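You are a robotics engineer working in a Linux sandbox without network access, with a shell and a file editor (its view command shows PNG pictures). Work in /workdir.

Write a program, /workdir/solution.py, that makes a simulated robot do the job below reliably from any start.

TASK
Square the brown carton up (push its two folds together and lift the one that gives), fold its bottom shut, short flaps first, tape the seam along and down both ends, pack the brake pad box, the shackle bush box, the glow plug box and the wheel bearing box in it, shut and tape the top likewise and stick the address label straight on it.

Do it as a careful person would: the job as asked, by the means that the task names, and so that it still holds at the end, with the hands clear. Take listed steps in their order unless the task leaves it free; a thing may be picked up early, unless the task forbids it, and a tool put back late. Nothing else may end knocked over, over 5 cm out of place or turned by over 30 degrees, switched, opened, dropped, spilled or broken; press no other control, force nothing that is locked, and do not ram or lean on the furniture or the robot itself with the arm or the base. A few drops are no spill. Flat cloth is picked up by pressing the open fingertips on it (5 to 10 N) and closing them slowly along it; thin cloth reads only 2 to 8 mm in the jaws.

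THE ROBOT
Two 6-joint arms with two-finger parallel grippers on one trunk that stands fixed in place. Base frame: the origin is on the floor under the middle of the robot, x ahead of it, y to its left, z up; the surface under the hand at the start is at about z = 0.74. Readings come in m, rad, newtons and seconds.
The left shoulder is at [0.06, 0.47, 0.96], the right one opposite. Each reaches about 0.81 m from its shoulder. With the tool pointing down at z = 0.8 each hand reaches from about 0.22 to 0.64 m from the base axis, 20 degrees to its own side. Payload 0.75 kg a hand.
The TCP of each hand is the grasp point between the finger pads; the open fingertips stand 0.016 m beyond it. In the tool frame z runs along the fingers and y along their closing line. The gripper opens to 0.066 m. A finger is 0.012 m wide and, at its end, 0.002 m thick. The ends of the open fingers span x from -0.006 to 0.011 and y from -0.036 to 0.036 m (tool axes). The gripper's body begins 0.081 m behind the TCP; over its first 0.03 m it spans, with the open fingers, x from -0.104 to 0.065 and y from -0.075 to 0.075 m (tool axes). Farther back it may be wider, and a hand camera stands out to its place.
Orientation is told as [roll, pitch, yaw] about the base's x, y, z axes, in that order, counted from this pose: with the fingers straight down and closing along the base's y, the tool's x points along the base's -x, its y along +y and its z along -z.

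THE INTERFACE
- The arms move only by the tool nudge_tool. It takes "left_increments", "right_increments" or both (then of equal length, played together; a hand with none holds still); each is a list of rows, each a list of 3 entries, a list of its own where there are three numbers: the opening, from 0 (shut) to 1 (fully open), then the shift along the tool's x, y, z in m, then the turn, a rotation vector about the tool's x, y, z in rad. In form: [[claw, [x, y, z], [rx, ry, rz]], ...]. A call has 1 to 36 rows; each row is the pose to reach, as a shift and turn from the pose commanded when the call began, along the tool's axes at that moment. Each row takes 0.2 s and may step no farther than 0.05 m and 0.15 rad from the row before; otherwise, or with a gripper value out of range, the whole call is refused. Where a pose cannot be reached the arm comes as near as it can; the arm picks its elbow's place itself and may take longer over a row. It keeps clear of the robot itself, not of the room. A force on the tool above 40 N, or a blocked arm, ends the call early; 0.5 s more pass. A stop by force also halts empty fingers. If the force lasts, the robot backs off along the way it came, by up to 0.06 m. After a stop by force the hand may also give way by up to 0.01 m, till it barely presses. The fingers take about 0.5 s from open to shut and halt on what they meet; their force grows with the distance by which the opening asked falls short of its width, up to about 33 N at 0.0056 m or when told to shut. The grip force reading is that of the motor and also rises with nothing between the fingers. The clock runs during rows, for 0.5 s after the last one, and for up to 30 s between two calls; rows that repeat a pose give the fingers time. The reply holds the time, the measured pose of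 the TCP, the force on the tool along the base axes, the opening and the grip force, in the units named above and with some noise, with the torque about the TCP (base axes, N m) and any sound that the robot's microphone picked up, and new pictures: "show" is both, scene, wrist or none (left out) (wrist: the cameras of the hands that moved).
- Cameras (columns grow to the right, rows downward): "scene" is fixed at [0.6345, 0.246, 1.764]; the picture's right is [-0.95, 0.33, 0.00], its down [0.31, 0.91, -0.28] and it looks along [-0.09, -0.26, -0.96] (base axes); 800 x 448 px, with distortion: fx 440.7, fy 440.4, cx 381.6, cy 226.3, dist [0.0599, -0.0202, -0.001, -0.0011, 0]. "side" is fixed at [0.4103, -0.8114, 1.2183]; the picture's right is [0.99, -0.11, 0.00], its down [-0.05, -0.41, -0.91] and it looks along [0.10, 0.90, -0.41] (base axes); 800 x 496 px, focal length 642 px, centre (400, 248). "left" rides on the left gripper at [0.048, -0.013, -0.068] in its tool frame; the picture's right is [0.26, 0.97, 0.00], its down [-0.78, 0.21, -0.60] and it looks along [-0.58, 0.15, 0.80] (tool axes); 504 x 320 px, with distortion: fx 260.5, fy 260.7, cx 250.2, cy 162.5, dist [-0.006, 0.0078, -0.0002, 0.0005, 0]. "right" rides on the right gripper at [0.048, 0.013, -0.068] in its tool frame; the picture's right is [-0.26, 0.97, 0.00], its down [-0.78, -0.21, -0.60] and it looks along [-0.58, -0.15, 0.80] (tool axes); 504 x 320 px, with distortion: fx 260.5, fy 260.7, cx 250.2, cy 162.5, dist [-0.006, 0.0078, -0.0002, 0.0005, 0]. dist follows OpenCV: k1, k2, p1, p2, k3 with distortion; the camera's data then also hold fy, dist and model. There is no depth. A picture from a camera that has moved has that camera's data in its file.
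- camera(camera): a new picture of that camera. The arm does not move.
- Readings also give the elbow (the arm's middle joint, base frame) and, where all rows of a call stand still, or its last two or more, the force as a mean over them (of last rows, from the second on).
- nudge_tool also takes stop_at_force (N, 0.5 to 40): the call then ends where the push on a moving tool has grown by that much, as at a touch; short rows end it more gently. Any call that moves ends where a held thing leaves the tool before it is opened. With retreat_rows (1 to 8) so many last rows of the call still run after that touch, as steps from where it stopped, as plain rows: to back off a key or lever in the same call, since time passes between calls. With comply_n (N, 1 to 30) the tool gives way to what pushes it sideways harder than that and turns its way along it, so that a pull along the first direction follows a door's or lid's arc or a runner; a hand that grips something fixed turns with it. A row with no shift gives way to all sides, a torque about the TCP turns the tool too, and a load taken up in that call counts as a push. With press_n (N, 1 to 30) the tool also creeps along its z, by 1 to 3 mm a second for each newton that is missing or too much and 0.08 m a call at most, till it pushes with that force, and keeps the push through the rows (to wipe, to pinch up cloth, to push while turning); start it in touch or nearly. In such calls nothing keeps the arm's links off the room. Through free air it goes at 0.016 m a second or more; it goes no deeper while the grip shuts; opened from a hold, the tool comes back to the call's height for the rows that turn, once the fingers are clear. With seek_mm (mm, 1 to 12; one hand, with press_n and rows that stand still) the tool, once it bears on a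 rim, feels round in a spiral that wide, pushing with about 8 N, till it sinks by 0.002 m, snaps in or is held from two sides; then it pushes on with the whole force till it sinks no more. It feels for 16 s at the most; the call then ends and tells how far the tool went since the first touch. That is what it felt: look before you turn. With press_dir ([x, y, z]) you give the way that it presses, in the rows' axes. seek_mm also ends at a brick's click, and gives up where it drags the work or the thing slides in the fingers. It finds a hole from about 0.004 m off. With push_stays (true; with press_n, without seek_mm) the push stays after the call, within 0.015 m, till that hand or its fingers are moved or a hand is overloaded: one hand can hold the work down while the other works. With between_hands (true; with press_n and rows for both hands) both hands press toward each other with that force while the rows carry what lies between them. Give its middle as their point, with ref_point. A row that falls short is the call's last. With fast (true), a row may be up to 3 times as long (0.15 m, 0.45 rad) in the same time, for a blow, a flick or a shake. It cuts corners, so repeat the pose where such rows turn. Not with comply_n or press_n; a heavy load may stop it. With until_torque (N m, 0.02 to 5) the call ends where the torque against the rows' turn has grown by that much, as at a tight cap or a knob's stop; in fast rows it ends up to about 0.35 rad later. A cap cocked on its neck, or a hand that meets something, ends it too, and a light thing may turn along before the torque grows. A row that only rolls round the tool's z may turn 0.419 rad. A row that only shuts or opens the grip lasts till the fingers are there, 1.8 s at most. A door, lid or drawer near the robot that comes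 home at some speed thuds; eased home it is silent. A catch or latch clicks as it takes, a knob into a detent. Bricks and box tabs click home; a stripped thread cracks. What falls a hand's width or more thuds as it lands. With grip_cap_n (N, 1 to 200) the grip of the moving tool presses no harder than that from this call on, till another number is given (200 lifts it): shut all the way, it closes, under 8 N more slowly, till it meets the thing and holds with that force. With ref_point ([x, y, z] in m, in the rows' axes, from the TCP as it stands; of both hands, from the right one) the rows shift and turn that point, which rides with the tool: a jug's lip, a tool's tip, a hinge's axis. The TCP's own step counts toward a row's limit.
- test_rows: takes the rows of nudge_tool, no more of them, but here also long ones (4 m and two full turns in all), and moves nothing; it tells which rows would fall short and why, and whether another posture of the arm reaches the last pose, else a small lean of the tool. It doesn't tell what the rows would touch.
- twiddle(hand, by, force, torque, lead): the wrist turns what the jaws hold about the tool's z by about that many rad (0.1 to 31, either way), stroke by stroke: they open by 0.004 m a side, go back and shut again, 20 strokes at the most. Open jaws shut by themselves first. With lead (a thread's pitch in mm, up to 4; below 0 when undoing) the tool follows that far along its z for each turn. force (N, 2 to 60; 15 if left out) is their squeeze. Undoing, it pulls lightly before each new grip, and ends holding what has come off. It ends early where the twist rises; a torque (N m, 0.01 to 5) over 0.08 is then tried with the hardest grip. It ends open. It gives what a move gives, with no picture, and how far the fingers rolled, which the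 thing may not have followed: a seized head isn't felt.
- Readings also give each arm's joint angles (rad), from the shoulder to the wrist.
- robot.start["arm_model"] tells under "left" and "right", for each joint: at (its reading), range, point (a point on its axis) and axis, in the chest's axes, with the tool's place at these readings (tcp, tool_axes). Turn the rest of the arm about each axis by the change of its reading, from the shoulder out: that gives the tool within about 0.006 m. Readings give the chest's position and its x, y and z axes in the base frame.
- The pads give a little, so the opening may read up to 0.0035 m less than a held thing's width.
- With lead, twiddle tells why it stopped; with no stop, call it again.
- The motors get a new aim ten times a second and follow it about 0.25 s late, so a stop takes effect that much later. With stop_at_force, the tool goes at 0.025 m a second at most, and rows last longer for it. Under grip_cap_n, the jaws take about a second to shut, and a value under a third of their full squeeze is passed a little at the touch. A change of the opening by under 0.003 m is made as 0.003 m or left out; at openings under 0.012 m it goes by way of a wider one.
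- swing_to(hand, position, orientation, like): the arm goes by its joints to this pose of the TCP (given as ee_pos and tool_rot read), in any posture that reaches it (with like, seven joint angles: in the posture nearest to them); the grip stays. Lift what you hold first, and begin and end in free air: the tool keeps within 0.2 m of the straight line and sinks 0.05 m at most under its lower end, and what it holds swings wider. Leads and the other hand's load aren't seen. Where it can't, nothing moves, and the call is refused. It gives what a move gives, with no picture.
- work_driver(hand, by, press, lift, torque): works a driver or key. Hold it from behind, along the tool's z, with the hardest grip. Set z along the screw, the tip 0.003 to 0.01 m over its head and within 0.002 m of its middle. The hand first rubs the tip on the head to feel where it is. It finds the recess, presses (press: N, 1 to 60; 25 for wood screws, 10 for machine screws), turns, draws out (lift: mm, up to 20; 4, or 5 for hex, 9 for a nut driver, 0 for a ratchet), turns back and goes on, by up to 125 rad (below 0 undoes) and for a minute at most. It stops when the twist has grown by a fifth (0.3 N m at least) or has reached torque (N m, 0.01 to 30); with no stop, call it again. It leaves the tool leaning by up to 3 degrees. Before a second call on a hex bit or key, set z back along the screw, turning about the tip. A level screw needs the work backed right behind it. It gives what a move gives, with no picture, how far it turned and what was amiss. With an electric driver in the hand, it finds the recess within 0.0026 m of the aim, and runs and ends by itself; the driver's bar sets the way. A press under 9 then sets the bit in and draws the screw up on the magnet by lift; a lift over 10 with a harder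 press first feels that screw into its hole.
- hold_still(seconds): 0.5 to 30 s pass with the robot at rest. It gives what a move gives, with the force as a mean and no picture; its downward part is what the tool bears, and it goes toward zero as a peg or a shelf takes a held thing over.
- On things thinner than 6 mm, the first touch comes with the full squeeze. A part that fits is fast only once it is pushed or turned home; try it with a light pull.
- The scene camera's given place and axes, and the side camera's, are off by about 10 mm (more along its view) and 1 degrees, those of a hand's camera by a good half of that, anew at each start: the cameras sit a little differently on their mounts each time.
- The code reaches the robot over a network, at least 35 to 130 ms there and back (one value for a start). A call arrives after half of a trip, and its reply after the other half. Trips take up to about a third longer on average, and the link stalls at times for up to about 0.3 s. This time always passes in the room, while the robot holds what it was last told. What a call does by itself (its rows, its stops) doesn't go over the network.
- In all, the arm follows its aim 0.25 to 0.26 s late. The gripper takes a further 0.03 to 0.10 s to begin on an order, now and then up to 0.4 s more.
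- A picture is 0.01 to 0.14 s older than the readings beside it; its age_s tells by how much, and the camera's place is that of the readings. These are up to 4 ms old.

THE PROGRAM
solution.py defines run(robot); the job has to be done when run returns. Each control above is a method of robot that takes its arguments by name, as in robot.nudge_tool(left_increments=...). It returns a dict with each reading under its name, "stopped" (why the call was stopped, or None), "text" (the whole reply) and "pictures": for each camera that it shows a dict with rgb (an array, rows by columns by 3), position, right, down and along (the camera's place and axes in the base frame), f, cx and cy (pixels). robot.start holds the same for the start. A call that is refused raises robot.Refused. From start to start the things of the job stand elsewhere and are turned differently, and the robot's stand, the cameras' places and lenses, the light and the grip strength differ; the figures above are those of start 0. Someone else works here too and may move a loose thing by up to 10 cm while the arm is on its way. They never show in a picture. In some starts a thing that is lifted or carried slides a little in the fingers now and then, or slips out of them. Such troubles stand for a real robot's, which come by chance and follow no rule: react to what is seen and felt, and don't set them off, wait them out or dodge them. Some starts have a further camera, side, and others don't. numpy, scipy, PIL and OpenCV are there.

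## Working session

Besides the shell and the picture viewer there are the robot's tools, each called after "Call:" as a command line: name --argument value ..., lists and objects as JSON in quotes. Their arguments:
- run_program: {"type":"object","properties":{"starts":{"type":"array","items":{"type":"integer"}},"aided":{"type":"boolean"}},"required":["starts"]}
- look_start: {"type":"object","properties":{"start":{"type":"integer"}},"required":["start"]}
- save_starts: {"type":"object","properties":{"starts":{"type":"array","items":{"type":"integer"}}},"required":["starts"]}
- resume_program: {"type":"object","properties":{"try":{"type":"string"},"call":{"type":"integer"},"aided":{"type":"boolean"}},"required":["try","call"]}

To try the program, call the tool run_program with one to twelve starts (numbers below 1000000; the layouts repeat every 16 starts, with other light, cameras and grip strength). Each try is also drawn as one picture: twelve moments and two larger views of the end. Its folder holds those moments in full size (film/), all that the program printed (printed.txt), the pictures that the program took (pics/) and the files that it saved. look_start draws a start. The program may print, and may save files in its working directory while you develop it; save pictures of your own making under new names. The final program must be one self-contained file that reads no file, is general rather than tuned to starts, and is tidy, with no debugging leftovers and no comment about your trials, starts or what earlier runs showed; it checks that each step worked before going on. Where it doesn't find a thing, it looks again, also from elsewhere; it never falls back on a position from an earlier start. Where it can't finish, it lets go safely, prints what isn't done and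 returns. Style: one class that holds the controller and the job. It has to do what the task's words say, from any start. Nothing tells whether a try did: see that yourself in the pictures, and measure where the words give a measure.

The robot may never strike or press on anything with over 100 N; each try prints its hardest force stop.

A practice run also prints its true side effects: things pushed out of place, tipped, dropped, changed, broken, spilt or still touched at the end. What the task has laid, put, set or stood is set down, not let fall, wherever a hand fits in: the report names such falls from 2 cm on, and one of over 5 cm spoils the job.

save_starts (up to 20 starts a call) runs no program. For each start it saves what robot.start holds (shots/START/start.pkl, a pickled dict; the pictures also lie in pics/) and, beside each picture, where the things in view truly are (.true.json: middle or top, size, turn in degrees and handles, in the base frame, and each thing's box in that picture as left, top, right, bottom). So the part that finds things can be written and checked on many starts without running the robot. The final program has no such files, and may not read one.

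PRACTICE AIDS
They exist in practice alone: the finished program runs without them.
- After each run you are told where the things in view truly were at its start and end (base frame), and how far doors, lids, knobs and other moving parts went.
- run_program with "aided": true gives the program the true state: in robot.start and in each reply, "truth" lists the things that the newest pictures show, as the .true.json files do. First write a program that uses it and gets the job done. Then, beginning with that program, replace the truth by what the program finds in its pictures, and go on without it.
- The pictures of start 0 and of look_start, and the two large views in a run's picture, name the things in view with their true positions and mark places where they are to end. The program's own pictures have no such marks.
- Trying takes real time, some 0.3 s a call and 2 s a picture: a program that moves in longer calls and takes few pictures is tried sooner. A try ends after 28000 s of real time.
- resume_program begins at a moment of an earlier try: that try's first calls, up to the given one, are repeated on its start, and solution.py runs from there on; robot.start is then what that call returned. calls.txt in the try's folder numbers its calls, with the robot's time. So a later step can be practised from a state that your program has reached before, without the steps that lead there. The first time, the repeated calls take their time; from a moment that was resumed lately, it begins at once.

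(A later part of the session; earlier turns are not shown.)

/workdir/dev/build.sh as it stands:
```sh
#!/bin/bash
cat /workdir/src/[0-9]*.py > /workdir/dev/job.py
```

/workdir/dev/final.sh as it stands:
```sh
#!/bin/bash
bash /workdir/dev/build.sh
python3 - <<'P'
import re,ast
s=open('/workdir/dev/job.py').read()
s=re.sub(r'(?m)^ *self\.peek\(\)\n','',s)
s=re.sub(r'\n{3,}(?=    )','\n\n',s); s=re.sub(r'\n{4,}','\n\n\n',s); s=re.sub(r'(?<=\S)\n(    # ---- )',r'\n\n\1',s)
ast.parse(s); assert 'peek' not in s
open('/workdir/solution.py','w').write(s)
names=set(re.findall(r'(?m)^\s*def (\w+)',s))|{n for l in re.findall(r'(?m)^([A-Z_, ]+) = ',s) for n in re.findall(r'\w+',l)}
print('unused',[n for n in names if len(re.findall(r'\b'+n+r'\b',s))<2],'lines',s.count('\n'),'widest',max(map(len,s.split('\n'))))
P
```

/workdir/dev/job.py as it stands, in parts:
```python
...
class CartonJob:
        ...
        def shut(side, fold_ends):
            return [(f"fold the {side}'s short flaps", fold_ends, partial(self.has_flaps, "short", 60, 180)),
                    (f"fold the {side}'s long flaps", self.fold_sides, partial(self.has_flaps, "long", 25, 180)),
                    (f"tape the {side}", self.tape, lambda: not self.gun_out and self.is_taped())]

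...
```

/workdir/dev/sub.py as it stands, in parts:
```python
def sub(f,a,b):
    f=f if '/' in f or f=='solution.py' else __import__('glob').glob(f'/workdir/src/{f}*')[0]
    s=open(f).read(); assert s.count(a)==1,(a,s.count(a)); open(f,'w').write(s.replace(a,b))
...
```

```bash
cd /workdir; python3 - <<'P'
import sys; sys.path.insert(0,'/workdir/dev')
from sub import sub
sub('90','def shut(side, fold_ends):','def shut(side, fold_ends, folded):')
sub('90','partial(self.has_flaps, "long", 25, 180)','partial(self.has_flaps, "long", folded, 180)')
sub('90','shut("bottom", self.fold_bottom_ends)','shut("bottom", self.fold_bottom_ends, 33)')
sub('90','shut("top", self.fold_top_ends)','shut("top", self.fold_top_ends, 25)')
P
cat src/60_square.py src/70_pack.py src/80_label.py
```

```text
    # ---- Squaring up

    def pushing_place(self, flat):
        """Where the flat carton has room and its folds can be pushed together hard; and how hard that is."""
        def lever(centre, yaw):
            return max(abs((centre - SHOULDER[h]) @ rot_z(yaw) @ X) for h in HANDS)

        def cost(centre, yaw):
            hands = [goal(centre + 0.192 * out, tool(slant(out, lean), -out), by=NAIL)
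                     for out, lean in ((rot_z(yaw) @ Y, 15), (rot_z(yaw) @ -Y, -4))]
            room = clearance(np.vstack([footprint(centre, yaw, 0.25, 0.372)] + [w.p + hand_points(0) @ w.R.T for w in hands]), blocks)
            moved = np.linalg.norm(centre - flat.centre) + 0.2 * abs(yaw - flat.yaw)
            return max(lever(centre, yaw), 0.36) + 4 * max(0.005 - room, 0) + 0.2 * moved

        blocks = self.surroundings()
        centre, yaw = min(((at_height([x, flat.centre[1] + y], TABLE), rad(yaw)) for x, y, yaw in product(
            np.arange(self.edge + 0.083, 0.46, 0.015), np.arange(-0.04, 0.041, 0.01), range(-12, 21, 4))), key=lambda pose: cost(*pose))
        return SimpleNamespace(centre=centre, yaw=yaw, push=min(22, SHOULDER_TORQUE / lever(centre, yaw)))

    def open_flat(self, flat, place):
        """Pushes the two folds together, lifts the right one and bends the carton past square."""
        def nail(hand, point, yaw, lean, force=ZERO):
            camera = -SIDE[hand] * rot_z(np.clip(yaw, rad(-15), rad(8 if hand == "left" else 45))) @ Y
            R = tool(slant(SIDE[hand] * rot_z(yaw) @ Y, lean), camera)
            return self.within_reach(hand, goal(point, R, 0, force, NAIL), NAIL, 0.05)

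        def left_lean(lying):
            return 6 if lying is flat else (10, 14, 7, 12)[self.attempt]  # which brings the nail to the seam between the two layers

        def at_fold(hand, lying, offset, gap, height=0.0, push=0, press=0):
            v, u, _ = rot_z(lying.yaw).T
            point = lying.centre + offset * v + (0.186 + gap) * SIDE[hand] * u + height * Z
            return nail(hand, point, lying.yaw, left_lean(lying) if hand == "left" else -4, -push * SIDE[hand] * u - press * Z)

        def awkward(hand, offset):
            w, blocks = at_fold(hand, flat, offset, 0.011), self.surroundings()
            points = w.p + hand_points(0) @ w.R.T
            crowded = max(0.004 - clearance(points, blocks), 0) + max(0.02 - clearance(points, blocks[-1:]), 0)
            return abs(offset) + 10 * crowded + 0.3 * abs(w.R[:, 2] @ rot_z(flat.yaw) @ X) + (self.plan(hand, [w])[1] < 0.01)

        def folds(lying, *stage):
            return {h: [at_fold(h, lying, offsets[h], *stage)] for h in HANDS}

        def seat(lying, gap):
            """Sets both nails on the table beside the folds; the right one then pushes the carton up to the left one."""
            u = rot_z(lying.yaw) @ Y
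            self.move(folds(lying, gap, 0, 0, 3), step=0.012, hold=1)
            self.move({"left": [nail("left", self.where("left", NAIL), lying.yaw, left_lean(lying), -6 * u - 4 * Z)],
                       "right": [nail("right", self.where("right", NAIL) + 2 * gap * u + 0.001 * Z, lying.yaw, -4, 6 * u)]},
                      step=0.01, hold=2)

        def gap():
            return np.linalg.norm(self.where("left", NAIL) - self.where("right", NAIL))

        offsets = {h: min((0, -0.015, 0.015, -0.03, 0.03), key=lambda offset: awkward(h, offset)) for h in HANDS}
        self.begin({h: [at_fold(h, flat, offsets[h], 0.011, height) for height in (0.12, 0.02)] for h in HANDS}, flat)
        self.move(folds(flat, 0.011, 0.02))
        seat(flat, 0.011)
        lying = self.pushing_place(flat)
        self.move(folds(flat, 0, 0.008, 7), step=0.006)
        self.move(folds(lying, 0, 0.008, 7), step=0.01)
        self.move(folds(lying, 0, 0.005, 3))
        self.move(folds(lying, 0.006, 0.005))
        seat(lying, 0.006)
        self.peek()
        (v, u, _), left, right = rot_z(lying.yaw).T, self.where("left", NAIL), self.where("right", NAIL)
        pivot = right + 0.15 * u
        span, aside = (left - pivot) @ u, (left - pivot) @ v
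        target = at_height(place - 0.11 * Y + offsets["right"] * X, pivot[2])

        def both(shear, push, left_lean, right_lean, rock=0, moved=0, clear=0):
            yaw, foot = lying.yaw * (1 - moved), pivot + moved * (target - pivot)
            across, along, _ = rot_z(yaw).T
            a = at_height(foot, left[2]) + span * slant(along, 90 - rock) + aside * across
            b = foot + 0.15 * slant(-along, 90 - shear + rock) - 0.005 * Z - clear * along
            press = np.interp(shear, [50, 70], [4, 0]) * (push > 0)
            return (nail("left", a, yaw, left_lean, push * unit(b - a) - press * Z),
                    nail("right", b, yaw, right_lean, push * unit(a - b)))

        def do(*stages, step=0.012):
            self.move(paired([both(*stage) for stage in stages]), step=step, hold=1)
            self.peek()

        do((3, 10, 10, -4), (14, 10, 10, -4))
        flat_gap = gap()
        # Rocking the fingers under load breaks the creases loose.
        do((14, 16, 10, -11), (14, 16, 10, -4), (14, lying.push, 10, -11), (14, lying.push, 10, -4),
           (14, 15, 16, -11), (14, 15, 10, -4), (14, 12, 12, -4))
        do((22, 8, 15, -3), (30, 6, 15, -3), (40, 4, 15, -3))
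        if gap() > flat_gap - 0.005:
            do((20, 5, 15, -4), (2, 5, 15, -4), (2, 0, 15, -4, 0, 0, 0.01))
            raise RuntimeError("the fold did not give")
        do((50, 3, 17, -3), (58, 2, 20, -3))
        do((70, 2, 22, -2, 6, 0.1), (85, 2, 26, 0, 18, 0.3), (100, 2, 32, 2, 30, 0.6),
           (115, 2, 38, 5, 40, 0.85), (138, 2, 44, 12, 50, 1))
        self.call("hold_still", seconds=8)
        do((120, 1, 38, 6, 38, 1), (110, 1, 30, 2, 22, 1), (105, 1, 26, 0, 8, 1), (102, 0, 24, 0, 0, 1))
        do((102, 0, 24, 0, 0, 1, 0.055), step=0.008)
        self.move({"left": [shifted(self.aim["left"], 0.015 * Y), shifted(self.aim["left"], 0.04 * Y + 0.20 * Z)],
                   "right": [self.aim["right"], shifted(self.aim["right"], 0.10 * Z - 0.02 * Y)]})

    def stand_up(self, tube, place):
        """Takes the lying carton by its upper bottom flap and stands it on its top flaps."""
        def held(tip, grip=0, lift=0.012, depth=0.008):
            share = min(tip / 85, 1)
            A = rot_z(tube.yaw * (1 - share)) @ rot_y(rad(tip))
            middle = at_height(tube.centre + share * (place - tube.centre),
                               TABLE + lift + (HEIGHT / 2 + FLAP) * np.sin(rad(tip)) + SHORT / 2 * np.cos(rad(tip)))
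            R = rot_z(-tube.yaw) @ tool(slant(-X, 82), -Y)
            point = middle + A @ (np.array([-0.10, 0, 0.0755]) - depth * R[:, 2]) + 0.012 * share * X
            return self.within_reach("right", goal(point, A @ R, grip))

        front = held(0, 1, 0, 0.063)
        reach = [shifted(front, 0.06 * Z), shifted(front, 0.008 * Z), held(0, 1, 0)]
        carry = [held(tip) for tip in (15, 30, 45, 60, 75)] + [held(90, lift=0.008), held(90, lift=-0.002)]
        self.begin({"right": reach + carry}, tube)
        self.go("right", *reach, step=0.02)
        self.grip("right", 0)
        self.peek()
        self.go("right", *carry, step=0.02, turn=0.08, hold=1)
        self.let_go("right", 0.5, 0.05 * Z)

    def let_go(self, hand, opening, away):
        self.grip(hand, opening, hold=2)
        self.go(hand, self.within_reach(hand, shifted(self.aim[hand], away)))

    # ---- Packing

    def grasps(self, hand, box, blocks, most_lean, most_depth):
        """Ways to take a lying box from above that keep clear of the blocks, the best first."""
        options = []
        for across in (0, 1):
            length, width, height = box.size[1 - across], box.size[across], box.size[2]
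            for side, pitch, roll, offset, depth, play in product(
                    (1, -1), (0, 10, -10, 20, -20, 30, -30, 40, -40), (0, 8, -8, 16, -16, 24, -24),
                    (0, 0.012, -0.012, 0.024, -0.024), (most_depth, 0.012), (0.022, 0.011)):
                if width < OPENING - 0.008 and abs(offset) < length / 2 - 0.015 and np.hypot(pitch, roll) <= most_lean:
                    cost = abs(pitch) / 15 + abs(roll) / 6 + abs(offset) / 0.01 - depth / 0.008 - play / 0.011
                    options.append((cost, across, side, pitch, roll, offset, min(depth, height - 0.004), play))
        for _, across, side, pitch, roll, offset, depth, play in sorted(options):
            along = side * box.axes[:, 1 - across]
            level = tool(slant(along, pitch), along)
            R, width = spin(rad(roll) * along) @ level, box.size[across] / np.cos(rad(roll)) + play
            point = box.centre + offset * along + (box.size[2] / 2 - depth) * Z
            grasp = goal(point, R, min(1, width / OPENING), by=TIP)
            if not postures(hand, grasp.p, R):
                continue
            grasp.p += max(0, TABLE + 0.002 - (grasp.p + hand_points(width) @ R.T)[:, 2].min()) * Z
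            over = shifted(grasp, (0.04 + box.size[2]) * unit(Z - R[:, 2]))
            way = [self.within_reach(hand, shifted(over, 0.04 * Z + 0.035 * R[:, 0])), over, grasp]
            if hand_clearance(way, blocks) > 0.003 and self.plan(hand, way)[1] > 0.05:
                held = goal(point, level, by=TIP)
                yield SimpleNamespace(hand=hand, way=way, width=box.size[across],
                                      box=block(level.T @ (box.centre - held.p), level.T @ box.axes, box.size))

    def holding(self, grasp, box, lift=0.0, grip=0):
        """The waypoint that brings the grasped box to where `box` lies."""
        return goal(box.centre + lift * Z, box.axes @ grasp.box.axes.T, grip, by=grasp.box.centre)

    def plan_packing(self, name, box, blocks):
        """The right hand's grasp that takes a box into its slot, and that slot."""
        along, height = SLOTS[name]
        axes = rot_z(self.carton.yaw)
        centre = at_height(self.carton.centre, FLOOR + height + box.size[2] / 2) + along * axes[:, 0]
        for grasp in self.grasps("right", box, blocks, 10, 0.016):
            for quarters in range(4):
                slot = block(centre, axes @ rot_z(quarters * np.pi / 2), box.size)
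                way = [self.holding(grasp, slot, 0.1), self.holding(grasp, slot)]
                if abs(way[1].R[:, 1] @ axes[:, 0]) > 0.9 and way[1].R[1, 0] * grasp.way[2].R[1, 0] > 0 and self.plan("right", way)[1] > 0.05:
                    return grasp, slot
        return None

    def plan_relay(self, name, box, blocks):
        """A grasp of either hand that takes a box to a free place from which the right hand can pack it, and that place."""
        places = [block([x, y, TABLE + box.size[2] / 2], rot_z(rad(yaw)), box.size)
                  for x, y, yaw in sorted(product(np.arange(0.29, 0.5, 0.03), np.arange(-0.07, 0.06, 0.02), (90, 60, 120, 30, 150, 0)),
                                          key=lambda p: np.hypot(p[0] - 0.35, p[1] - 0.01) + abs(p[2] - 90) / 1000)]
        outlines = [footprint(place.centre, np.arctan2(*place.axes[1::-1, 0]), *box.size[:2]) for place in places]
        free = (place for place, outline in zip(places, outlines)
                if outline[:, 0].min() > self.edge + 0.008 and clearance(outline, blocks) > 0.015)
        places = list(islice((place for place in free if self.plan_packing(name, place, blocks)), 12))
        for hand in HANDS:
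            for grasp in islice(self.grasps(hand, box, blocks, 45, 0.024), 60):
                for place, half in product(places, (0, 1)):
                    place = block(place.centre, place.axes @ rot_z(half * np.pi), box.size)
                    way = [self.holding(grasp, place, lift, grasp.width / OPENING + 0.14) for lift in (0.07, 0)]
                    if self.plan(hand, way)[1] > 0.05 and hand_clearance(way, blocks) > 0.006:
                        return grasp, place
        raise RuntimeError(f"the {name} is out of reach")

    def raised(self, hand, w, height):
        return self.within_reach(hand, shifted(w, max(0, height - w.p[2]) * Z))

    def pick(self, name, grasp, height):
        """Looks at a box from close by, corrects the grasp by what that shows, takes the box and lifts it."""
        hand, box = grasp.hand, self.boxes[name]
        self.begin({hand: [self.raised(hand, grasp.way[0], height)] + grasp.way})
        self.go(hand, grasp.way[0], hold=1)
        model = partial(lying_box, size=box.size, colour=BOX_COLOURS[name])
        start = [*box.centre[:2], np.arctan2(*box.axes[1::-1, 0]), TABLE]
        seen = box_found(fit(self.look(hand), model, start, [0.016, 0.016, 0.2, 0], 300, BOX_COLOURS[name] + " white"))
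        if seen.quality < 0.6:
            raise RuntimeError(f"the {name} is not where it was")
        turn = seen.axes @ box.axes.T
        over, down = (goal(seen.centre + turn @ (w.p - box.centre), turn @ w.R, w.grip) for w in grasp.way[1:])
        self.go(hand, over, down, step=0.015, hold=1)
        if self.pose(hand)[0][2] > down.p[2] + 0.008:
            raise RuntimeError(f"the jaws have not come down round the {name}")
        self.grip(hand, 0)
        self.peek()
        if not self.holds(hand, grasp.width):
            raise RuntimeError(f"the {name} is not in the jaws")
        back = [shifted(w, ZERO, 0) for w in (self.raised(hand, over, height), over, down)]
        self.carried = SimpleNamespace(hand=hand, width=grasp.width, back=back)
        self.go(hand, *back[1::-1], step=0.02)

    def set_down(self, hand, above, near, down):
        self.begin({hand: [above, near, down]})
        self.go(hand, near, step=0.02)
        with suppress(RuntimeError):  # the box has come to rest early
            self.go(hand, shifted(down, -0.001 * Z), step=0.008, hold=1)
        self.peek()
        self.carried = None
        self.grip(hand, min(1, (self.opening(hand) + 0.009) / OPENING), hold=2)
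        self.go(hand, *[shifted(w, ZERO, self.aim[hand].grip) for w in (near, above)], step=0.02)

    def move_box(self, name):
        """Takes a box one stage on: into the carton if the right hand reaches it, else to where it does."""
        box = self.boxes[name]
        blocks = self.surroundings(name) + open_carton_blocks(self.carton)
        packing = self.plan_packing(name, box, blocks)
        grasp, place = packing or self.plan_relay(name, box, blocks)
        height = 0.96 if packing else 0.9
        self.pick(name, grasp, height)
        down = self.holding(grasp, place)
        self.set_down(grasp.hand, self.raised(grasp.hand, down, height), shifted(down, 0.025 * Z), down)
        self.boxes[name] = place
        if not packing:
            self.park(grasp.hand)
        return bool(packing)

    # ---- Labelling

    def pinching(self, point, along, pitch, grip):
        """The waypoint that points the left hand along the label and down, one finger above the other."""
        return goal(point, tool(slant(-along, 90 - pitch), np.cross(Z, along)), grip, by=TIP)

    def take_label(self, label):
        """Lifts the overhanging end with the lower finger, shuts the upper one on it and peels the label off."""
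        along = rot_z(label.yaw) @ X

        def lower_tip(inward, height, grip):
            point = label.centre + (inward - LABEL[0] / 2) * along + height * Z
            return self.pinching(point + grip * OPENING / 2 * slant(along, pitch), along, pitch, grip)

        for pitch in range(40, 66, 5):
            way = [lower_tip(-0.008, 0.09, 0.7), lower_tip(-0.008, 0, 0.7), lower_tip(-0.004, -0.016, 0.7), lower_tip(0.013, -0.016, 0.7)]
            if hand_clearance(way + [lower_tip(0.014, 0.008, 0)], self.surroundings()[-1:]) > 0.012:
                break
        self.begin({"left": way}, label)
        self.go("left", *way, step=0.012, hold=1)
        self.peek()
        self.go("left", lower_tip(0.013, 0.001, 0.7), step=0.004, hold=1)
        self.peek()
        self.go("left", *[lower_tip(0.014, 0.008 - 0.01 * grip, grip) for grip in np.linspace(0.65, 0, 12)], hold=2)
        self.peek()
        self.go("left", lower_tip(0.02, 0.03, 0), lower_tip(0.04, 0.07, 0), lower_tip(0.05, 0.16, 0), step=0.008)
        self.peek()

    def stick_label(self, carton):
        """Lays the label on the left flap from its far end on, and dabs it down with the right hand."""
        e, n, _ = rot_z(carton.yaw).T
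        middle = at_height(carton.centre, RIM + 0.001) + 0.035 * n
        far, free = middle + LABEL[0] / 2 * e, LABEL[0] - 0.015

        def held(slope, lift=0.0, grip=0, back=0.0):
            return self.pinching(far + free * slant(-e, 90 - slope) + lift * Z - back * e, e, 32, grip)

        def over(along, height, aside=0.0, force=0):
            return goal(middle + along * e + aside * n + height * Z, tool(slant(-n, 20), -e), 0, -force * Z, TIP)

        def dabs(places):
            return [over(along, height, aside, force) for along, aside in places
                    for height, force in ((0.012, 0), (0, 6), (0.012, 0))]

        self.begin({"left": [held(45, 0.05), held(6)]})
        left_behind = fit(self.look("scene"), lying_label, self.label.row, [0.11, 0.11, 0.5])
        if left_behind.quality > 0.7 and left_behind.shares["white"] > 0.6:
            raise RuntimeError("the label is still on its feeder")
        self.go("left", held(45, 0.015))
        self.go("left", held(45), held(25), held(6), step=0.006, hold=1)
        self.peek()
        self.begin({"right": [over(0.045, 0.08), over(0.045, 0), over(-0.05, 0)]})
        self.go("right", *dabs([(0.045, 0), (0.022, 0), (0, 0)])[:-1], step=0.01, hold=1)
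        self.grip("left", 0.25, hold=2)
        self.go("left", held(6, 0.004, 0.25, 0.03), step=0.006)
        self.go("left", held(6, 0.06, 0.25, 0.04), shifted(held(6, 0.1, 0.25, 0.02), 0.2 * Y))
        self.go("right", over(0, 0.012), *dabs([(-0.022, 0), (-0.046, 0)] + [(along, -0.025) for along in (-0.045, -0.015, 0.015, 0.045)]
                                                + [(along, 0.025) for along in (0.045, 0.015, -0.015, -0.045)]), step=0.012)
        self.go("right", over(-0.045, 0.08, 0.025))
```

```bash
cd /workdir; cat src/15_shapes.py src/20_calib.py; sed -n 1,158p src/30_vision.py; sed -n 188,262p src/30_vision.py
```

```text
# ---- Shapes

def block(centre, axes, size):
    return SimpleNamespace(centre=np.asarray(centre, float), axes=axes, size=np.asarray(size, float))


def grid(*spans):
    """Points that fill a box, each span given as (from, to, count)."""
    return np.stack(np.meshgrid(*[np.linspace(*span) for span in spans]), -1).reshape(-1, 3)


def hand_points(width):
    """Points on the fingers and the body of a hand whose jaws stand `width` apart, in tool axes."""
    fingers = [[x, side * y, TIP[2] - depth]
               for side in (1, -1) for depth in (0, 0.007, 0.014, 0.022, 0.03, 0.04, 0.05, 0.065, 0.08)
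               for x in (-0.4 * depth, 0, NAIL[0] + 0.12 * depth) for y in (width / 2, width / 2 + 0.002 + 0.42 * depth)]
    return np.vstack([fingers, grid((-0.027, 0.027, 3), (-0.078, 0.078, 9), (-0.102, -0.078, 2)),
                      grid((0.04, 0.066, 2), (-0.022, 0.022, 3), (-0.095, -0.068, 2)),
                      grid((-0.122, -0.04, 5), (-0.022, 0.022, 3), (-0.14, -0.088, 4)),
                      grid((-0.035, 0.035, 3), (-0.035, 0.035, 3), (-0.23, -0.12, 7))])


def clearance(points, blocks):
    """The least distance of points from blocks; below zero where they are inside."""
    least = 1.0
    for b in blocks:
        out = np.abs((points - b.centre) @ b.axes) - b.size / 2
        least = min(least, (np.linalg.norm(np.maximum(out, 0), axis=1) + np.minimum(out.max(1), 0)).min())
    return least


def hand_clearance(way, blocks):
    """How far a hand keeps from blocks along a way, with the openings that the way gives."""
    poses = [blend(a, b, t) for a, b in zip(way, way[1:]) for t in np.linspace(0, 1, steps(a, b, 0.02, 0.2) + 1)]
    return clearance(np.vstack([w.p + hand_points(OPENING * w.grip) @ w.R.T for w in poses]), blocks)


def footprint(centre, yaw, length, width):
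    """Points low over the table that fill an oblong."""
    points = grid((-length / 2, length / 2, 15), (-width / 2, width / 2, 15), (0.01, 0.01, 1))
    return at_height(centre, TABLE) + points @ rot_z(yaw).T


def gun_blocks(gun):
    axes, foot = rot_z(gun.yaw), at_height(gun.centre, TABLE)
    return [block(foot + axes @ middle, axes @ rot_z(rad(turn)), size) for middle, turn, size in (
        ([0.004, 0, 0], 0, [0.128, 0.024, 0.09]), ([0.16, -0.025, 0], 0, [0.18, 0.045, 0.12]),
        *[([0.126, 0.026, 0], turn, [0.106, 0.044, 0.12]) for turn in (0, 45, 90, 135)])]


def open_carton_blocks(carton):
    """The room that the upright carton takes with its long flaps spread."""
    axes = rot_z(carton.yaw)
    flaps = [block(at_height(carton.centre, RIM) + side * SHORT / 2 * axes[:, 1] + FLAP / 2 * slant(side * axes[:, 1], 60),
                   axes @ rot_x(-side * rad(60)), [LONG, 0.02, FLAP]) for side in (1, -1)]
    return flaps + [block(at_height(carton.centre, TABLE + 0.09), axes, [LONG + 0.006, SHORT + 0.006, 0.18])]

# ---- Calibration from pictures

def tool_pose(hand, q, errors):
    """Where a tool truly is at these readings of its joints."""
    p, R = forward(hand, q + errors[:6])
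    return p + errors[6:9], R


def camera_pose(view, errors):
    """Where a camera truly was, given the errors of its arm and of its mount."""
    if view.name not in HANDS:
        return view.position + errors[6:9], spin(errors[12:]) @ view.axes
    p, R = tool_pose(view.name, view.joints, errors)
    return p + R @ (view.mount[0] + errors[9:12]), R @ spin(errors[12:]) @ view.mount[1]


def sensitivity(pose, errors):
    """How a pose shifts and turns with each of the errors."""
    p, R = pose(errors)
    return np.array([np.r_[on - p, rotvec(axes @ R.T)] for on, axes in map(pose, errors + 1e-5 * np.eye(15))]).T / 1e-5


def rays(points, axes):
    d = np.c_[points, np.ones(len(points))] @ np.swapaxes(axes, -1, -2)
    return d / np.linalg.norm(d, axis=1, keepdims=True)


def features(view, mask):
    grey = cv2.createCLAHE(2, (4, 4)).apply(cv2.cvtColor(view.rgb, cv2.COLOR_RGB2GRAY))
    keys, words = cv2.SIFT_create(1500, 4, 0.02, enable_precise_upscale=True).detectAndCompute(grey, mask)
    if len(keys) < 2:
        return np.zeros((2, 2)), np.zeros((2, 128), np.float32)
    points = (np.array([k.pt for k in keys]) - view.K[:2, 2]) / np.diag(view.K)[:2]
    return points, np.sqrt(words / np.maximum(words.sum(1, keepdims=True), 1))


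def match(one, other, seen, known):
    """Index pairs of the features that two views share."""
    likeness = seen[1] @ known[1].T
    a, b = np.arange(len(likeness)), likeness.argmax(1)
    best, good = likeness[a, b], likeness.argmax(0)[b] == a
    likeness[a, b] = 0
    good &= 1 - best < 0.64 * (1 - likeness.max(1))
    skew = np.cross(rays(seen[0], one.axes), rays(known[0][b], other.axes)) @ unit(one.position - other.position)
    pairs = np.c_[a, b][good & (np.abs(skew) < 0.2)]
    if len(pairs) >= 12:
        _, kept = cv2.findEssentialMat(seen[0][pairs[:, 0]], known[0][pairs[:, 1]], np.eye(3), cv2.RANSAC, 0.999, 0.005)
        if kept is not None and kept.sum() >= 12:
            return pairs[kept[:, 0] > 0]
    return pairs[:0]


def tracks(views, masks):
    """Sightings (view, landmark, image point) of the landmarks that three or more views share."""
    found = [features(v, masks.get(v.name)) for v in views]
    first = np.cumsum([0] + [len(f[0]) for f in found])
    links = np.vstack([match(views[i], views[j], found[i], found[j]) + first[[i, j]]
                       for i in range(len(views)) for j in range(i)])
    graph = coo_matrix((np.ones(len(links)), links.T), shape=(first[-1], first[-1]))
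    mark = connected_components(graph, directed=False)[1]
    view = np.repeat(np.arange(len(views)), np.diff(first))
    count = np.bincount(mark)
    keep = ((count >= 3) & (count == np.bincount(np.unique(np.c_[mark, view], axis=0)[:, 0])))[mark]
    return view[keep], np.unique(mark[keep], return_inverse=True)[1], np.vstack([f[0] for f in found])[keep]


def adjust(views, view, mark, seen):
    """Bundle adjustment: the errors of every camera, and what is left of each sighting's miss (px)."""
    def per_mark(values):
        total = np.zeros((mark.max() + 1,) + values.shape[1:])
        np.add.at(total, mark, values)
        return total

    prior = np.diag(np.array(2 * WRIST_PRIOR + FIXED_PRIOR + 6 * len(views) * [JOINT_NOISE]) ** -2)
    for k, hand in enumerate(HANDS):
        q = next(v.joints for v in views if v.name == hand)
        J = sensitivity(partial(tool_pose, hand, q), np.zeros(15))[:3] / TOOL_PRIOR
        prior[15 * k:15 * k + 15, 15 * k:15 * k + 15] += J.T @ J
    unknown = np.zeros(len(prior))
    share = np.array([np.eye(15, len(prior), 15 * CAMERAS.index(v.name)) + np.eye(15, 6) @ np.eye(6, len(prior), 45 + 6 * i)
                      for i, v in enumerate(views)])
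    focal = np.array([v.K[0, 0] for v in views])[view]
    ray = np.vstack([rays(seen[view == i], v.axes) for i, v in enumerate(views)])
    across = np.eye(3) - ray[:, :, None] * ray[:, None]
    origin = np.array([v.position for v in views])[view, :, None]
    marks = np.linalg.solve(per_mark(across) + 1e-6 * np.eye(3), per_mark(across @ origin))[..., 0]
    for slack in np.repeat([30, 15, 8, 4, 2, 1, 1, 1], 3):
        P, R = map(np.array, zip(*map(camera_pose, views, share @ unknown)))
        effect = np.array([sensitivity(partial(camera_pose, v), e) for v, e in zip(views, share @ unknown)]) @ share
        offset = marks[mark] - P[view]
        local = np.einsum("nji,nj->ni", R[view], offset)
        depth = np.maximum(local[:, 2:], 0.05)
        miss = (local[:, :2] / depth - seen) * focal[:, None]
        size = np.linalg.norm(miss, axis=1)
        weight = 2 * (local[:, 2] > 0.05) / np.hypot(1, size / slack)
        slope = np.concatenate([np.tile(np.eye(2), (len(view), 1, 1)), -(local[:, :2] / depth)[..., None]], 2)
        by_mark = slope @ R[view].transpose(0, 2, 1) * (weight * focal / depth[:, 0])[:, None, None]
        by_error = np.concatenate([-by_mark, np.cross(by_mark, offset[:, None])], 2) @ effect[view]
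        miss, back = (miss * weight[:, None])[..., None], by_mark.transpose(0, 2, 1)
        height = marks[:, 2:, None] - TABLE  # landmarks near the table's top are drawn onto it
        level = (slack == 1) * (np.abs(height) < 0.006) / (0.003 ** 2 + 2 * height ** 2) * np.outer(Z, Z)
        inverse = np.linalg.inv(per_mark(back @ by_mark) + level + 100 * np.eye(3))
        mixed, pull = per_mark(back @ by_error), per_mark(back @ miss) + level[..., 2:] * height
        J, W = by_error.reshape(-1, len(prior)), mixed.reshape(-1, len(prior))
        change = np.linalg.solve(J.T @ J + prior - W.T @ (inverse @ mixed).reshape(W.shape),
                                 W.T @ (inverse @ pull).ravel() - J.T @ miss.ravel() - prior @ unknown)
        unknown += change
        marks -= (inverse @ (pull + (mixed @ change)[..., None]))[..., 0]
    return dict(zip(CAMERAS, unknown[:45].reshape(3, 15))), size


# ---- Fitting models to pictures
# A model turns rows of parameters into faces (each a corner and its two sides) and into coloured points.

def colour_map(rgb, colour):
    """How well each pixel has one of the colours that are named, from 0 to 1."""
    red, green, blue = cv2.split(np.log(cv2.GaussianBlur(rgb, (0, 0), 0.7) + np.float32(12)))
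    u, v = red - green, blue - green
    return np.clip(0.5 + 5 * np.max([np.min([a * u + b * v + c * green - least for a, b, c, least in COLOURS[name]], 0)
                                     for name in colour.split()], 0), 0, 1)


def edge_map(rgb):
    """How clearly an edge runs through each pixel, for eight directions."""
    logs = cv2.GaussianBlur(np.log(rgb + np.float32(20)), (0, 0), 1)
    dx, dy = cv2.Sobel(logs, -1, 1, 0), cv2.Sobel(logs, -1, 0, 1)
    tensor = cv2.GaussianBlur(np.dstack([(a * b).sum(2) for a, b in ((dx, dx), (dx, dy), (dy, dy))]), (0, 0), 0.8)
    turns = np.arange(8) * np.pi / 4
    sharp = np.maximum(tensor @ np.float32([-1 - 2 * np.cos(turns), -4 * np.sin(turns), -1 + 2 * np.cos(turns)]), 0)
    return sharp / (sharp + 0.2)


def unveiled(rgb):
    """The pixels that do not show the black robot, which reaches in from the picture's border."""
    smooth = cv2.blur(rgb, (3, 3))
    black = cv2.morphologyEx(np.uint8((smooth.max(2) < 52) & (np.ptp(smooth, 2) < 16)), cv2.MORPH_OPEN, np.ones((7, 7)))
    regions = cv2.connectedComponents(np.pad(black, 1, constant_values=1))[1]
    return 1 - cv2.dilate(np.float32(regions == regions[0, 0])[1:-1, 1:-1], np.ones((7, 7)))


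def project(view, points):
    local = (points - view.pose[0]) @ view.pose[1]
    return local[..., :2] / np.maximum(local[..., 2:], 1e-3) * np.diag(view.K)[:2] + view.K[:2, 2]


def sample(picture, pixels, *layer):
    """The picture's values at pixel places; zero outside it."""
    column, row = np.moveaxis(np.rint(pixels).astype(int), -1, 0)
    inside = (row >= 0) & (row < picture.shape[0]) & (column >= 0) & (column < picture.shape[1])
    return picture[(row * inside, column * inside) + layer] * inside


def hidden(eye, points, faces):
    """Which points, given for each row of faces, lie behind a face."""
    frames = faces[:, :, [1, 2, 0]] - [ZERO, ZERO, eye]
    s, t, depth = np.moveaxis((points - eye)[:, None] @ np.linalg.inv(frames), -1, 0)
    return ((depth > 1.004) & (np.minimum(s, t) > 0.01) & (np.maximum(s, t) < depth - 0.01)).any(1)


def facing(eye, faces):
    """How much each face counts: a broad one that is seen edge-on shows one line only, which proves little."""
    normals, sights = np.cross(faces[:, :, 1], faces[:, :, 2]), faces[:, :, 0] + faces[:, :, 1:].sum(2) / 2 - eye
    areas = np.linalg.norm(normals, axis=2)
    cosines = np.abs((normals * sights).sum(2)) / areas / np.linalg.norm(sights, axis=2)
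    return np.where(areas > 0.01, np.minimum(0.4 + cosines / 0.3, 1), 1)


def agreement(view, maps, faces, points):
    """For the edges and for each colour: how well the maps bear the model out, as far as it is in sight."""
    def share(values, pixels, among=True):
        return values.mean(1) / np.maximum((sample(maps["free"], pixels) * among).mean(1), 0.4 * np.mean(among))

    shares = {}
    for colour in points:
        pixels = project(view, points[colour])
        shares[colour] = sample(maps[colour], pixels).mean(1) if colour == "dark" else share(sample(maps[colour], pixels), pixels)
    if faces is not None:
        corner, a, b = np.moveaxis(faces, 2, 0)
        starts, sides = np.hstack([corner, corner, corner + a, corner + b]), np.hstack([a, b, b, a])
        along = (starts[:, :, None] + np.linspace(0.08, 0.92, 7)[:, None] * sides[:, :, None]).reshape(len(faces), -1, 3)
        pixels, shown = project(view, along), ~hidden(view.pose[0], along, faces)
        run = pixels[:, 1::7] - pixels[:, ::7]
        direction = np.rint(np.arctan2(run[..., 1], run[..., 0]) * 8 / np.pi).astype(int) % 8
        shown = shown * np.repeat(np.tile(facing(view.pose[0], faces), 4), 7, 1)
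        shares["edges"] = share(sample(maps["edges"], pixels, np.repeat(direction, 7, 1)) * shown, pixels, shown if len(faces) == 1 else True)
    return shares


def feature_maps(view, colours, scale, outline):
    """What a view is matched by; the edges are the picture's own, or those round the colour `outline`."""
    maps, picture = {"free": unveiled(view.rgb)}, view.rgb
    for colour in colours:
        maps[colour] = colour_map(view.rgb, colour.removeprefix("no "))
        if colour == outline:
            maps[colour] = cv2.morphologyEx(maps[colour], cv2.MORPH_CLOSE, np.ones((int(0.003 * scale + 1) * 2 + 1,) * 2))
            picture = 100 * cv2.merge([maps[colour]] * 3) + 80
        maps[colour] *= (-1 if colour.startswith("no ") else 1) * (1 if colour == "dark" else maps["free"])
    return {**maps, "edges": edge_map(picture) * maps["free"][..., None]}


def fit(views, model, start, spread, crowd=1200, outline=None):
    """The parameters within start ± spread that suit the views best, found by evolution from coarse to fine.
    Their quality, from 0 to 1, is how well the two best views bear out the edges, or else the first colour."""
    def soften(sharp, blur, scale):
        soft = {name: cv2.GaussianBlur(picture, (0, 0), blur * scale) for name, picture in sharp.items()}
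        soft["edges"] -= cv2.blur(sharp["edges"], (int(3 * blur * scale + 6) * 2 + 1,) * 2)
        return {**soft, "edges": soft["edges"] * (2 + 400 * blur)}

    def score(rows):
        shape = model(rows)
        return sum(sum(agreement(view, soft, *shape).values()) for view, soft in zip(views, blurred))

    start, spread, random = np.array(start, float), np.array(spread, float), np.random.default_rng(0)
    faces, points = model(start[None])
    lead = "edges" if faces is not None else next(iter(points))
    middle = (faces[:, :, 0] if faces is not None else points[lead]).mean((0, 1))
    scales = [view.K[0, 0] / np.linalg.norm(middle - view.pose[0]) for view in views]
    maps = [feature_maps(view, points, scale, outline) for view, scale in zip(views, scales)]
    rows = np.vstack([start, start + spread * random.uniform(-1, 1, (crowd, len(start)))])
    for blur in (0.008, 0.003, 0.001):
        blurred = [soften(sharp, blur, scale) for sharp, scale in zip(maps, scales)]
        for generation in range(7):
            if generation in (2, 4) and len(start) > 4:  # each flap once through its whole swing
                sweeps = np.where(np.eye(len(start), dtype=bool)[4:], np.linspace(start - spread, start + spread, 33 + generation)[:, None], best[0])
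                rows = np.vstack([rows[:60], *sweeps])
            best = rows[np.argsort(-np.concatenate([score(part) for part in np.array_split(rows, 1 + len(rows) // 300)]))[:12]]
            parents, mates = best[random.integers(12, size=(2, 120))]
            rows = np.where(random.random(parents.shape) < 0.25, mates, parents)
            size = spread * np.exp(random.uniform(-5, -0.7, (120, 1))) * (random.random(rows.shape) < 2.5 / len(start))
            rows = np.vstack([best, np.clip(rows + size * random.normal(size=rows.shape), start - spread, start + spread)])
    each = [agreement(view, {**sharp, "edges": cv2.dilate(sharp["edges"], None)}, *model(best[:1])) for view, sharp in zip(views, maps)]
    shares = {name: np.sort([share[name][0] for share in each])[-2:].mean() for name in each[0]}
    return SimpleNamespace(model=model, row=best[0], shares=shares, quality=shares[lead], score=score(best[:1])[0])


def heading(yaw):
    return np.stack([np.cos(yaw), np.sin(yaw), 0 * yaw], -1)


def placed(rows, points, z=TABLE):
    """Points of a thing whose x, y and yaw head each row."""
    along = heading(rows[:, 2])
    return np.c_[rows[:, :2], np.full(len(rows), z)][:, None] + points @ np.stack([along, np.cross(Z, along), 0 * along + Z], 1)


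def sleeve(middle, a, b, c):
    """The four faces that run along c from round the parallelogram a, b."""
    middle, a, b, c = np.broadcast_arrays(middle, a, b, c)
    corner = middle - (a + b) / 2
    return np.stack([np.stack([corner + shift, side, c], 1) for shift, side in ((0, a), (a, b), (a + b, -a), (b, -b))], 1)


def table_edge(rows):
    """Rows: x of the table's near edge."""
    corners = rows[:, :, None] * X + np.outer([-0.55, -0.1], Y) + TABLE * Z
    return np.stack(np.broadcast_arrays(corners, 0.45 * Y, 0.002 * X), 2), {}


def lying_carton(rows):
    """Rows: x, y and yaw of the long wall that lies on the table, and the angle of the short walls to it."""
    along, shear = heading(rows[:, 2]), rows[:, 3:]
    across, length = np.cross(Z, along), HEIGHT + 2 * FLAP
    up = (SHORT - 0.003 * np.cos(shear)) * (Z * np.sin(shear) - across * np.cos(shear))
    middle = np.c_[rows[:, :2], np.full(len(rows), TABLE + 0.003)] + up / 2 - length / 2 * along
    return sleeve(middle, (LONG - 0.003 * np.cos(shear)) * across, up, length * along), {}




def disc(centre, radii, heights, count=14):
    return np.array([[centre[0] + r * np.cos(a), centre[1] + r * np.sin(a), z]
                     for r in radii for z in heights for a in np.arange(count) * 2 * np.pi / count + 100 * (r + z)])


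def lying_gun(rows):
    """Rows: x, y and yaw of the handle's middle."""
    points = {"red": np.vstack([grid((-0.057, 0.064, 8), (-0.01, 0.01, 2), (-0.014, 0.014, 2)), disc(ROLL, (0.02, 0.033), [0.024])]),
              "orange": disc(ROLL, (0.041, 0.051), [0.024]), "dark": disc(ROLLER, (0.004, 0.008), [0.025], 4)}
    return None, {colour: placed(rows, points[colour], TABLE + 0.029) for colour in points}


def gun_hull():
    """The gun's outermost points."""
    return np.vstack([disc(ROLL, [0.052], (-0.026, 0.025), 24), disc(ROLLER, [0.012], (-0.027, 0.025)),
                      grid((-0.062, 0.066, 2), (-0.012, 0.012, 2), (-0.016, 0.016, 2)), np.c_[PLATE, np.full(len(PLATE), -0.029)]])


def resting_gun(rows):
    """The handle's middle and the gun's axes. Rows: x and y of the roll, the gun's yaw, the dip of its nose, its tilt."""
    axes = Rotation.from_euler("ZYX", rows[:, 2:]).as_matrix()
    return np.c_[rows[:, :2] - axes[:, :2] @ ROLL, TABLE - (axes[:, 2] @ gun_hull().T).min(1)], axes


def fallen_gun(rows):
    middle, axes = resting_gun(rows)
    points = {"red": grid((-0.056, 0.058, 9), (-0.008, 0.008, 2), (-0.011, 0.011, 2)),
              "orange": np.vstack([disc(ROLL, [0.047], (-0.018, 0, 0.018)), ROLLER + grid((-0.03, 0, 4), (0, 0, 1), (-0.015, 0.015, 4))]),
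              "no red": disc(ROLL, [0.047], (-0.018, 0.018))}
    return None, {colour: middle[:, None] + points[colour] @ axes.transpose(0, 2, 1) for colour in points}


def gun_in_hand(rows):
    """The handle's middle and the gun's axes, in tool axes. Rows: x and z of that middle,
    the gun's turn about the jaws' closing line, and its sway toward one jaw."""
    axes = Rotation.from_euler("YXZ", np.c_[-rows[:, 2], np.full(len(rows), np.pi), rows[:, 3]]).as_matrix()
    return rows[:, :1] * X + rows[:, 1:2] * Z, axes


def held_gun(rows, p, R):
    """The gun as it looks from its side plate's side, in a tool that stands at p, R."""
    middle, axes = gun_in_hand(rows)
    middle, turned = (p + middle @ R.T)[:, None], (R @ axes).transpose(0, 2, 1)
    corners = middle + np.c_[PLATE, np.full(len(PLATE), -0.029)] @ turned
    faces = np.stack(np.broadcast_arrays(corners[:, :-1], np.diff(corners, axis=1), 0.002 * turned[:, 2:]), 2)
    return faces, {"red": middle + grid((-0.055, 0.04, 8), (-0.009, 0.009, 2), (-0.014, -0.005, 2)) @ turned,
                   "dark": middle + (ROLLER + [[0.009, 0, -0.022], [0.004, -0.008, -0.022], [0.008, 0.005, -0.022]]) @ turned}


def stuck_label(rows, z=RIM + 0.002):
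    """Rows: x, y and yaw of the label."""
    corner, along, across = np.moveaxis(placed(rows, np.array([[-1, -1, 0], [1, -1, 0], [-1, 1, 0]]) * (*LABEL, 0) / 2, z), 1, 0)
    white = grid((-0.47, 0.47, 9), (-0.46, 0.46, 7), (0, 0, 1)) * (*LABEL, 0)
    return np.stack([corner, along - corner, across - corner], 1)[:, None], {"white": placed(rows, white, z)}


def lying_label(rows):
    """The same on its feeder."""
    faces, points = stuck_label(rows, TABLE + FEEDER[2])
    dark = np.vstack([grid((-0.028, 0.08, 8), (-0.05, 0.05, 2), (0, 0, 1)), grid((0.065, 0.08, 2), (-0.04, 0.04, 4), (0, 0, 1))])
    return faces, {**points, "dark": placed(rows, dark, TABLE + FEEDER[2])}


def tape_contrast(views, spots, normal, across):
    """For each view, how much more orange spots are than the card beside them; masked where it does not show them."""
    contrasts = []
    for view in views:
        pixels = project(view, spots + np.array([-0.058, -0.006, 0.006, 0.058])[:, None, None] * across)
        logs = np.log(cv2.blur(view.rgb, (3, 3)) + 12.0)
        tint = sample(logs[..., 0] - logs[..., 2], pixels)
        shown = sample(unveiled(view.rgb), pixels).all(0) & (unit(view.pose[0] - spots.mean(0)) @ normal > 0.15)
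        contrasts.append(np.where(shown, tint[1:3].min(0) - tint[::3].max(0), np.nan))
    return np.ma.masked_invalid(contrasts)
```

```bash
cd /workdir; bash dev/final.sh; cp solution.py dev/final_v140.py; python3 -m pyflakes solution.py 2>/dev/null; python3 -c "import ast;ast.parse(open('/workdir/solution.py').read())"; grep -n "open(\|pickle\|truth" solution.py
```

```text
unused ['__init__'] lines 1833 widest 149
```

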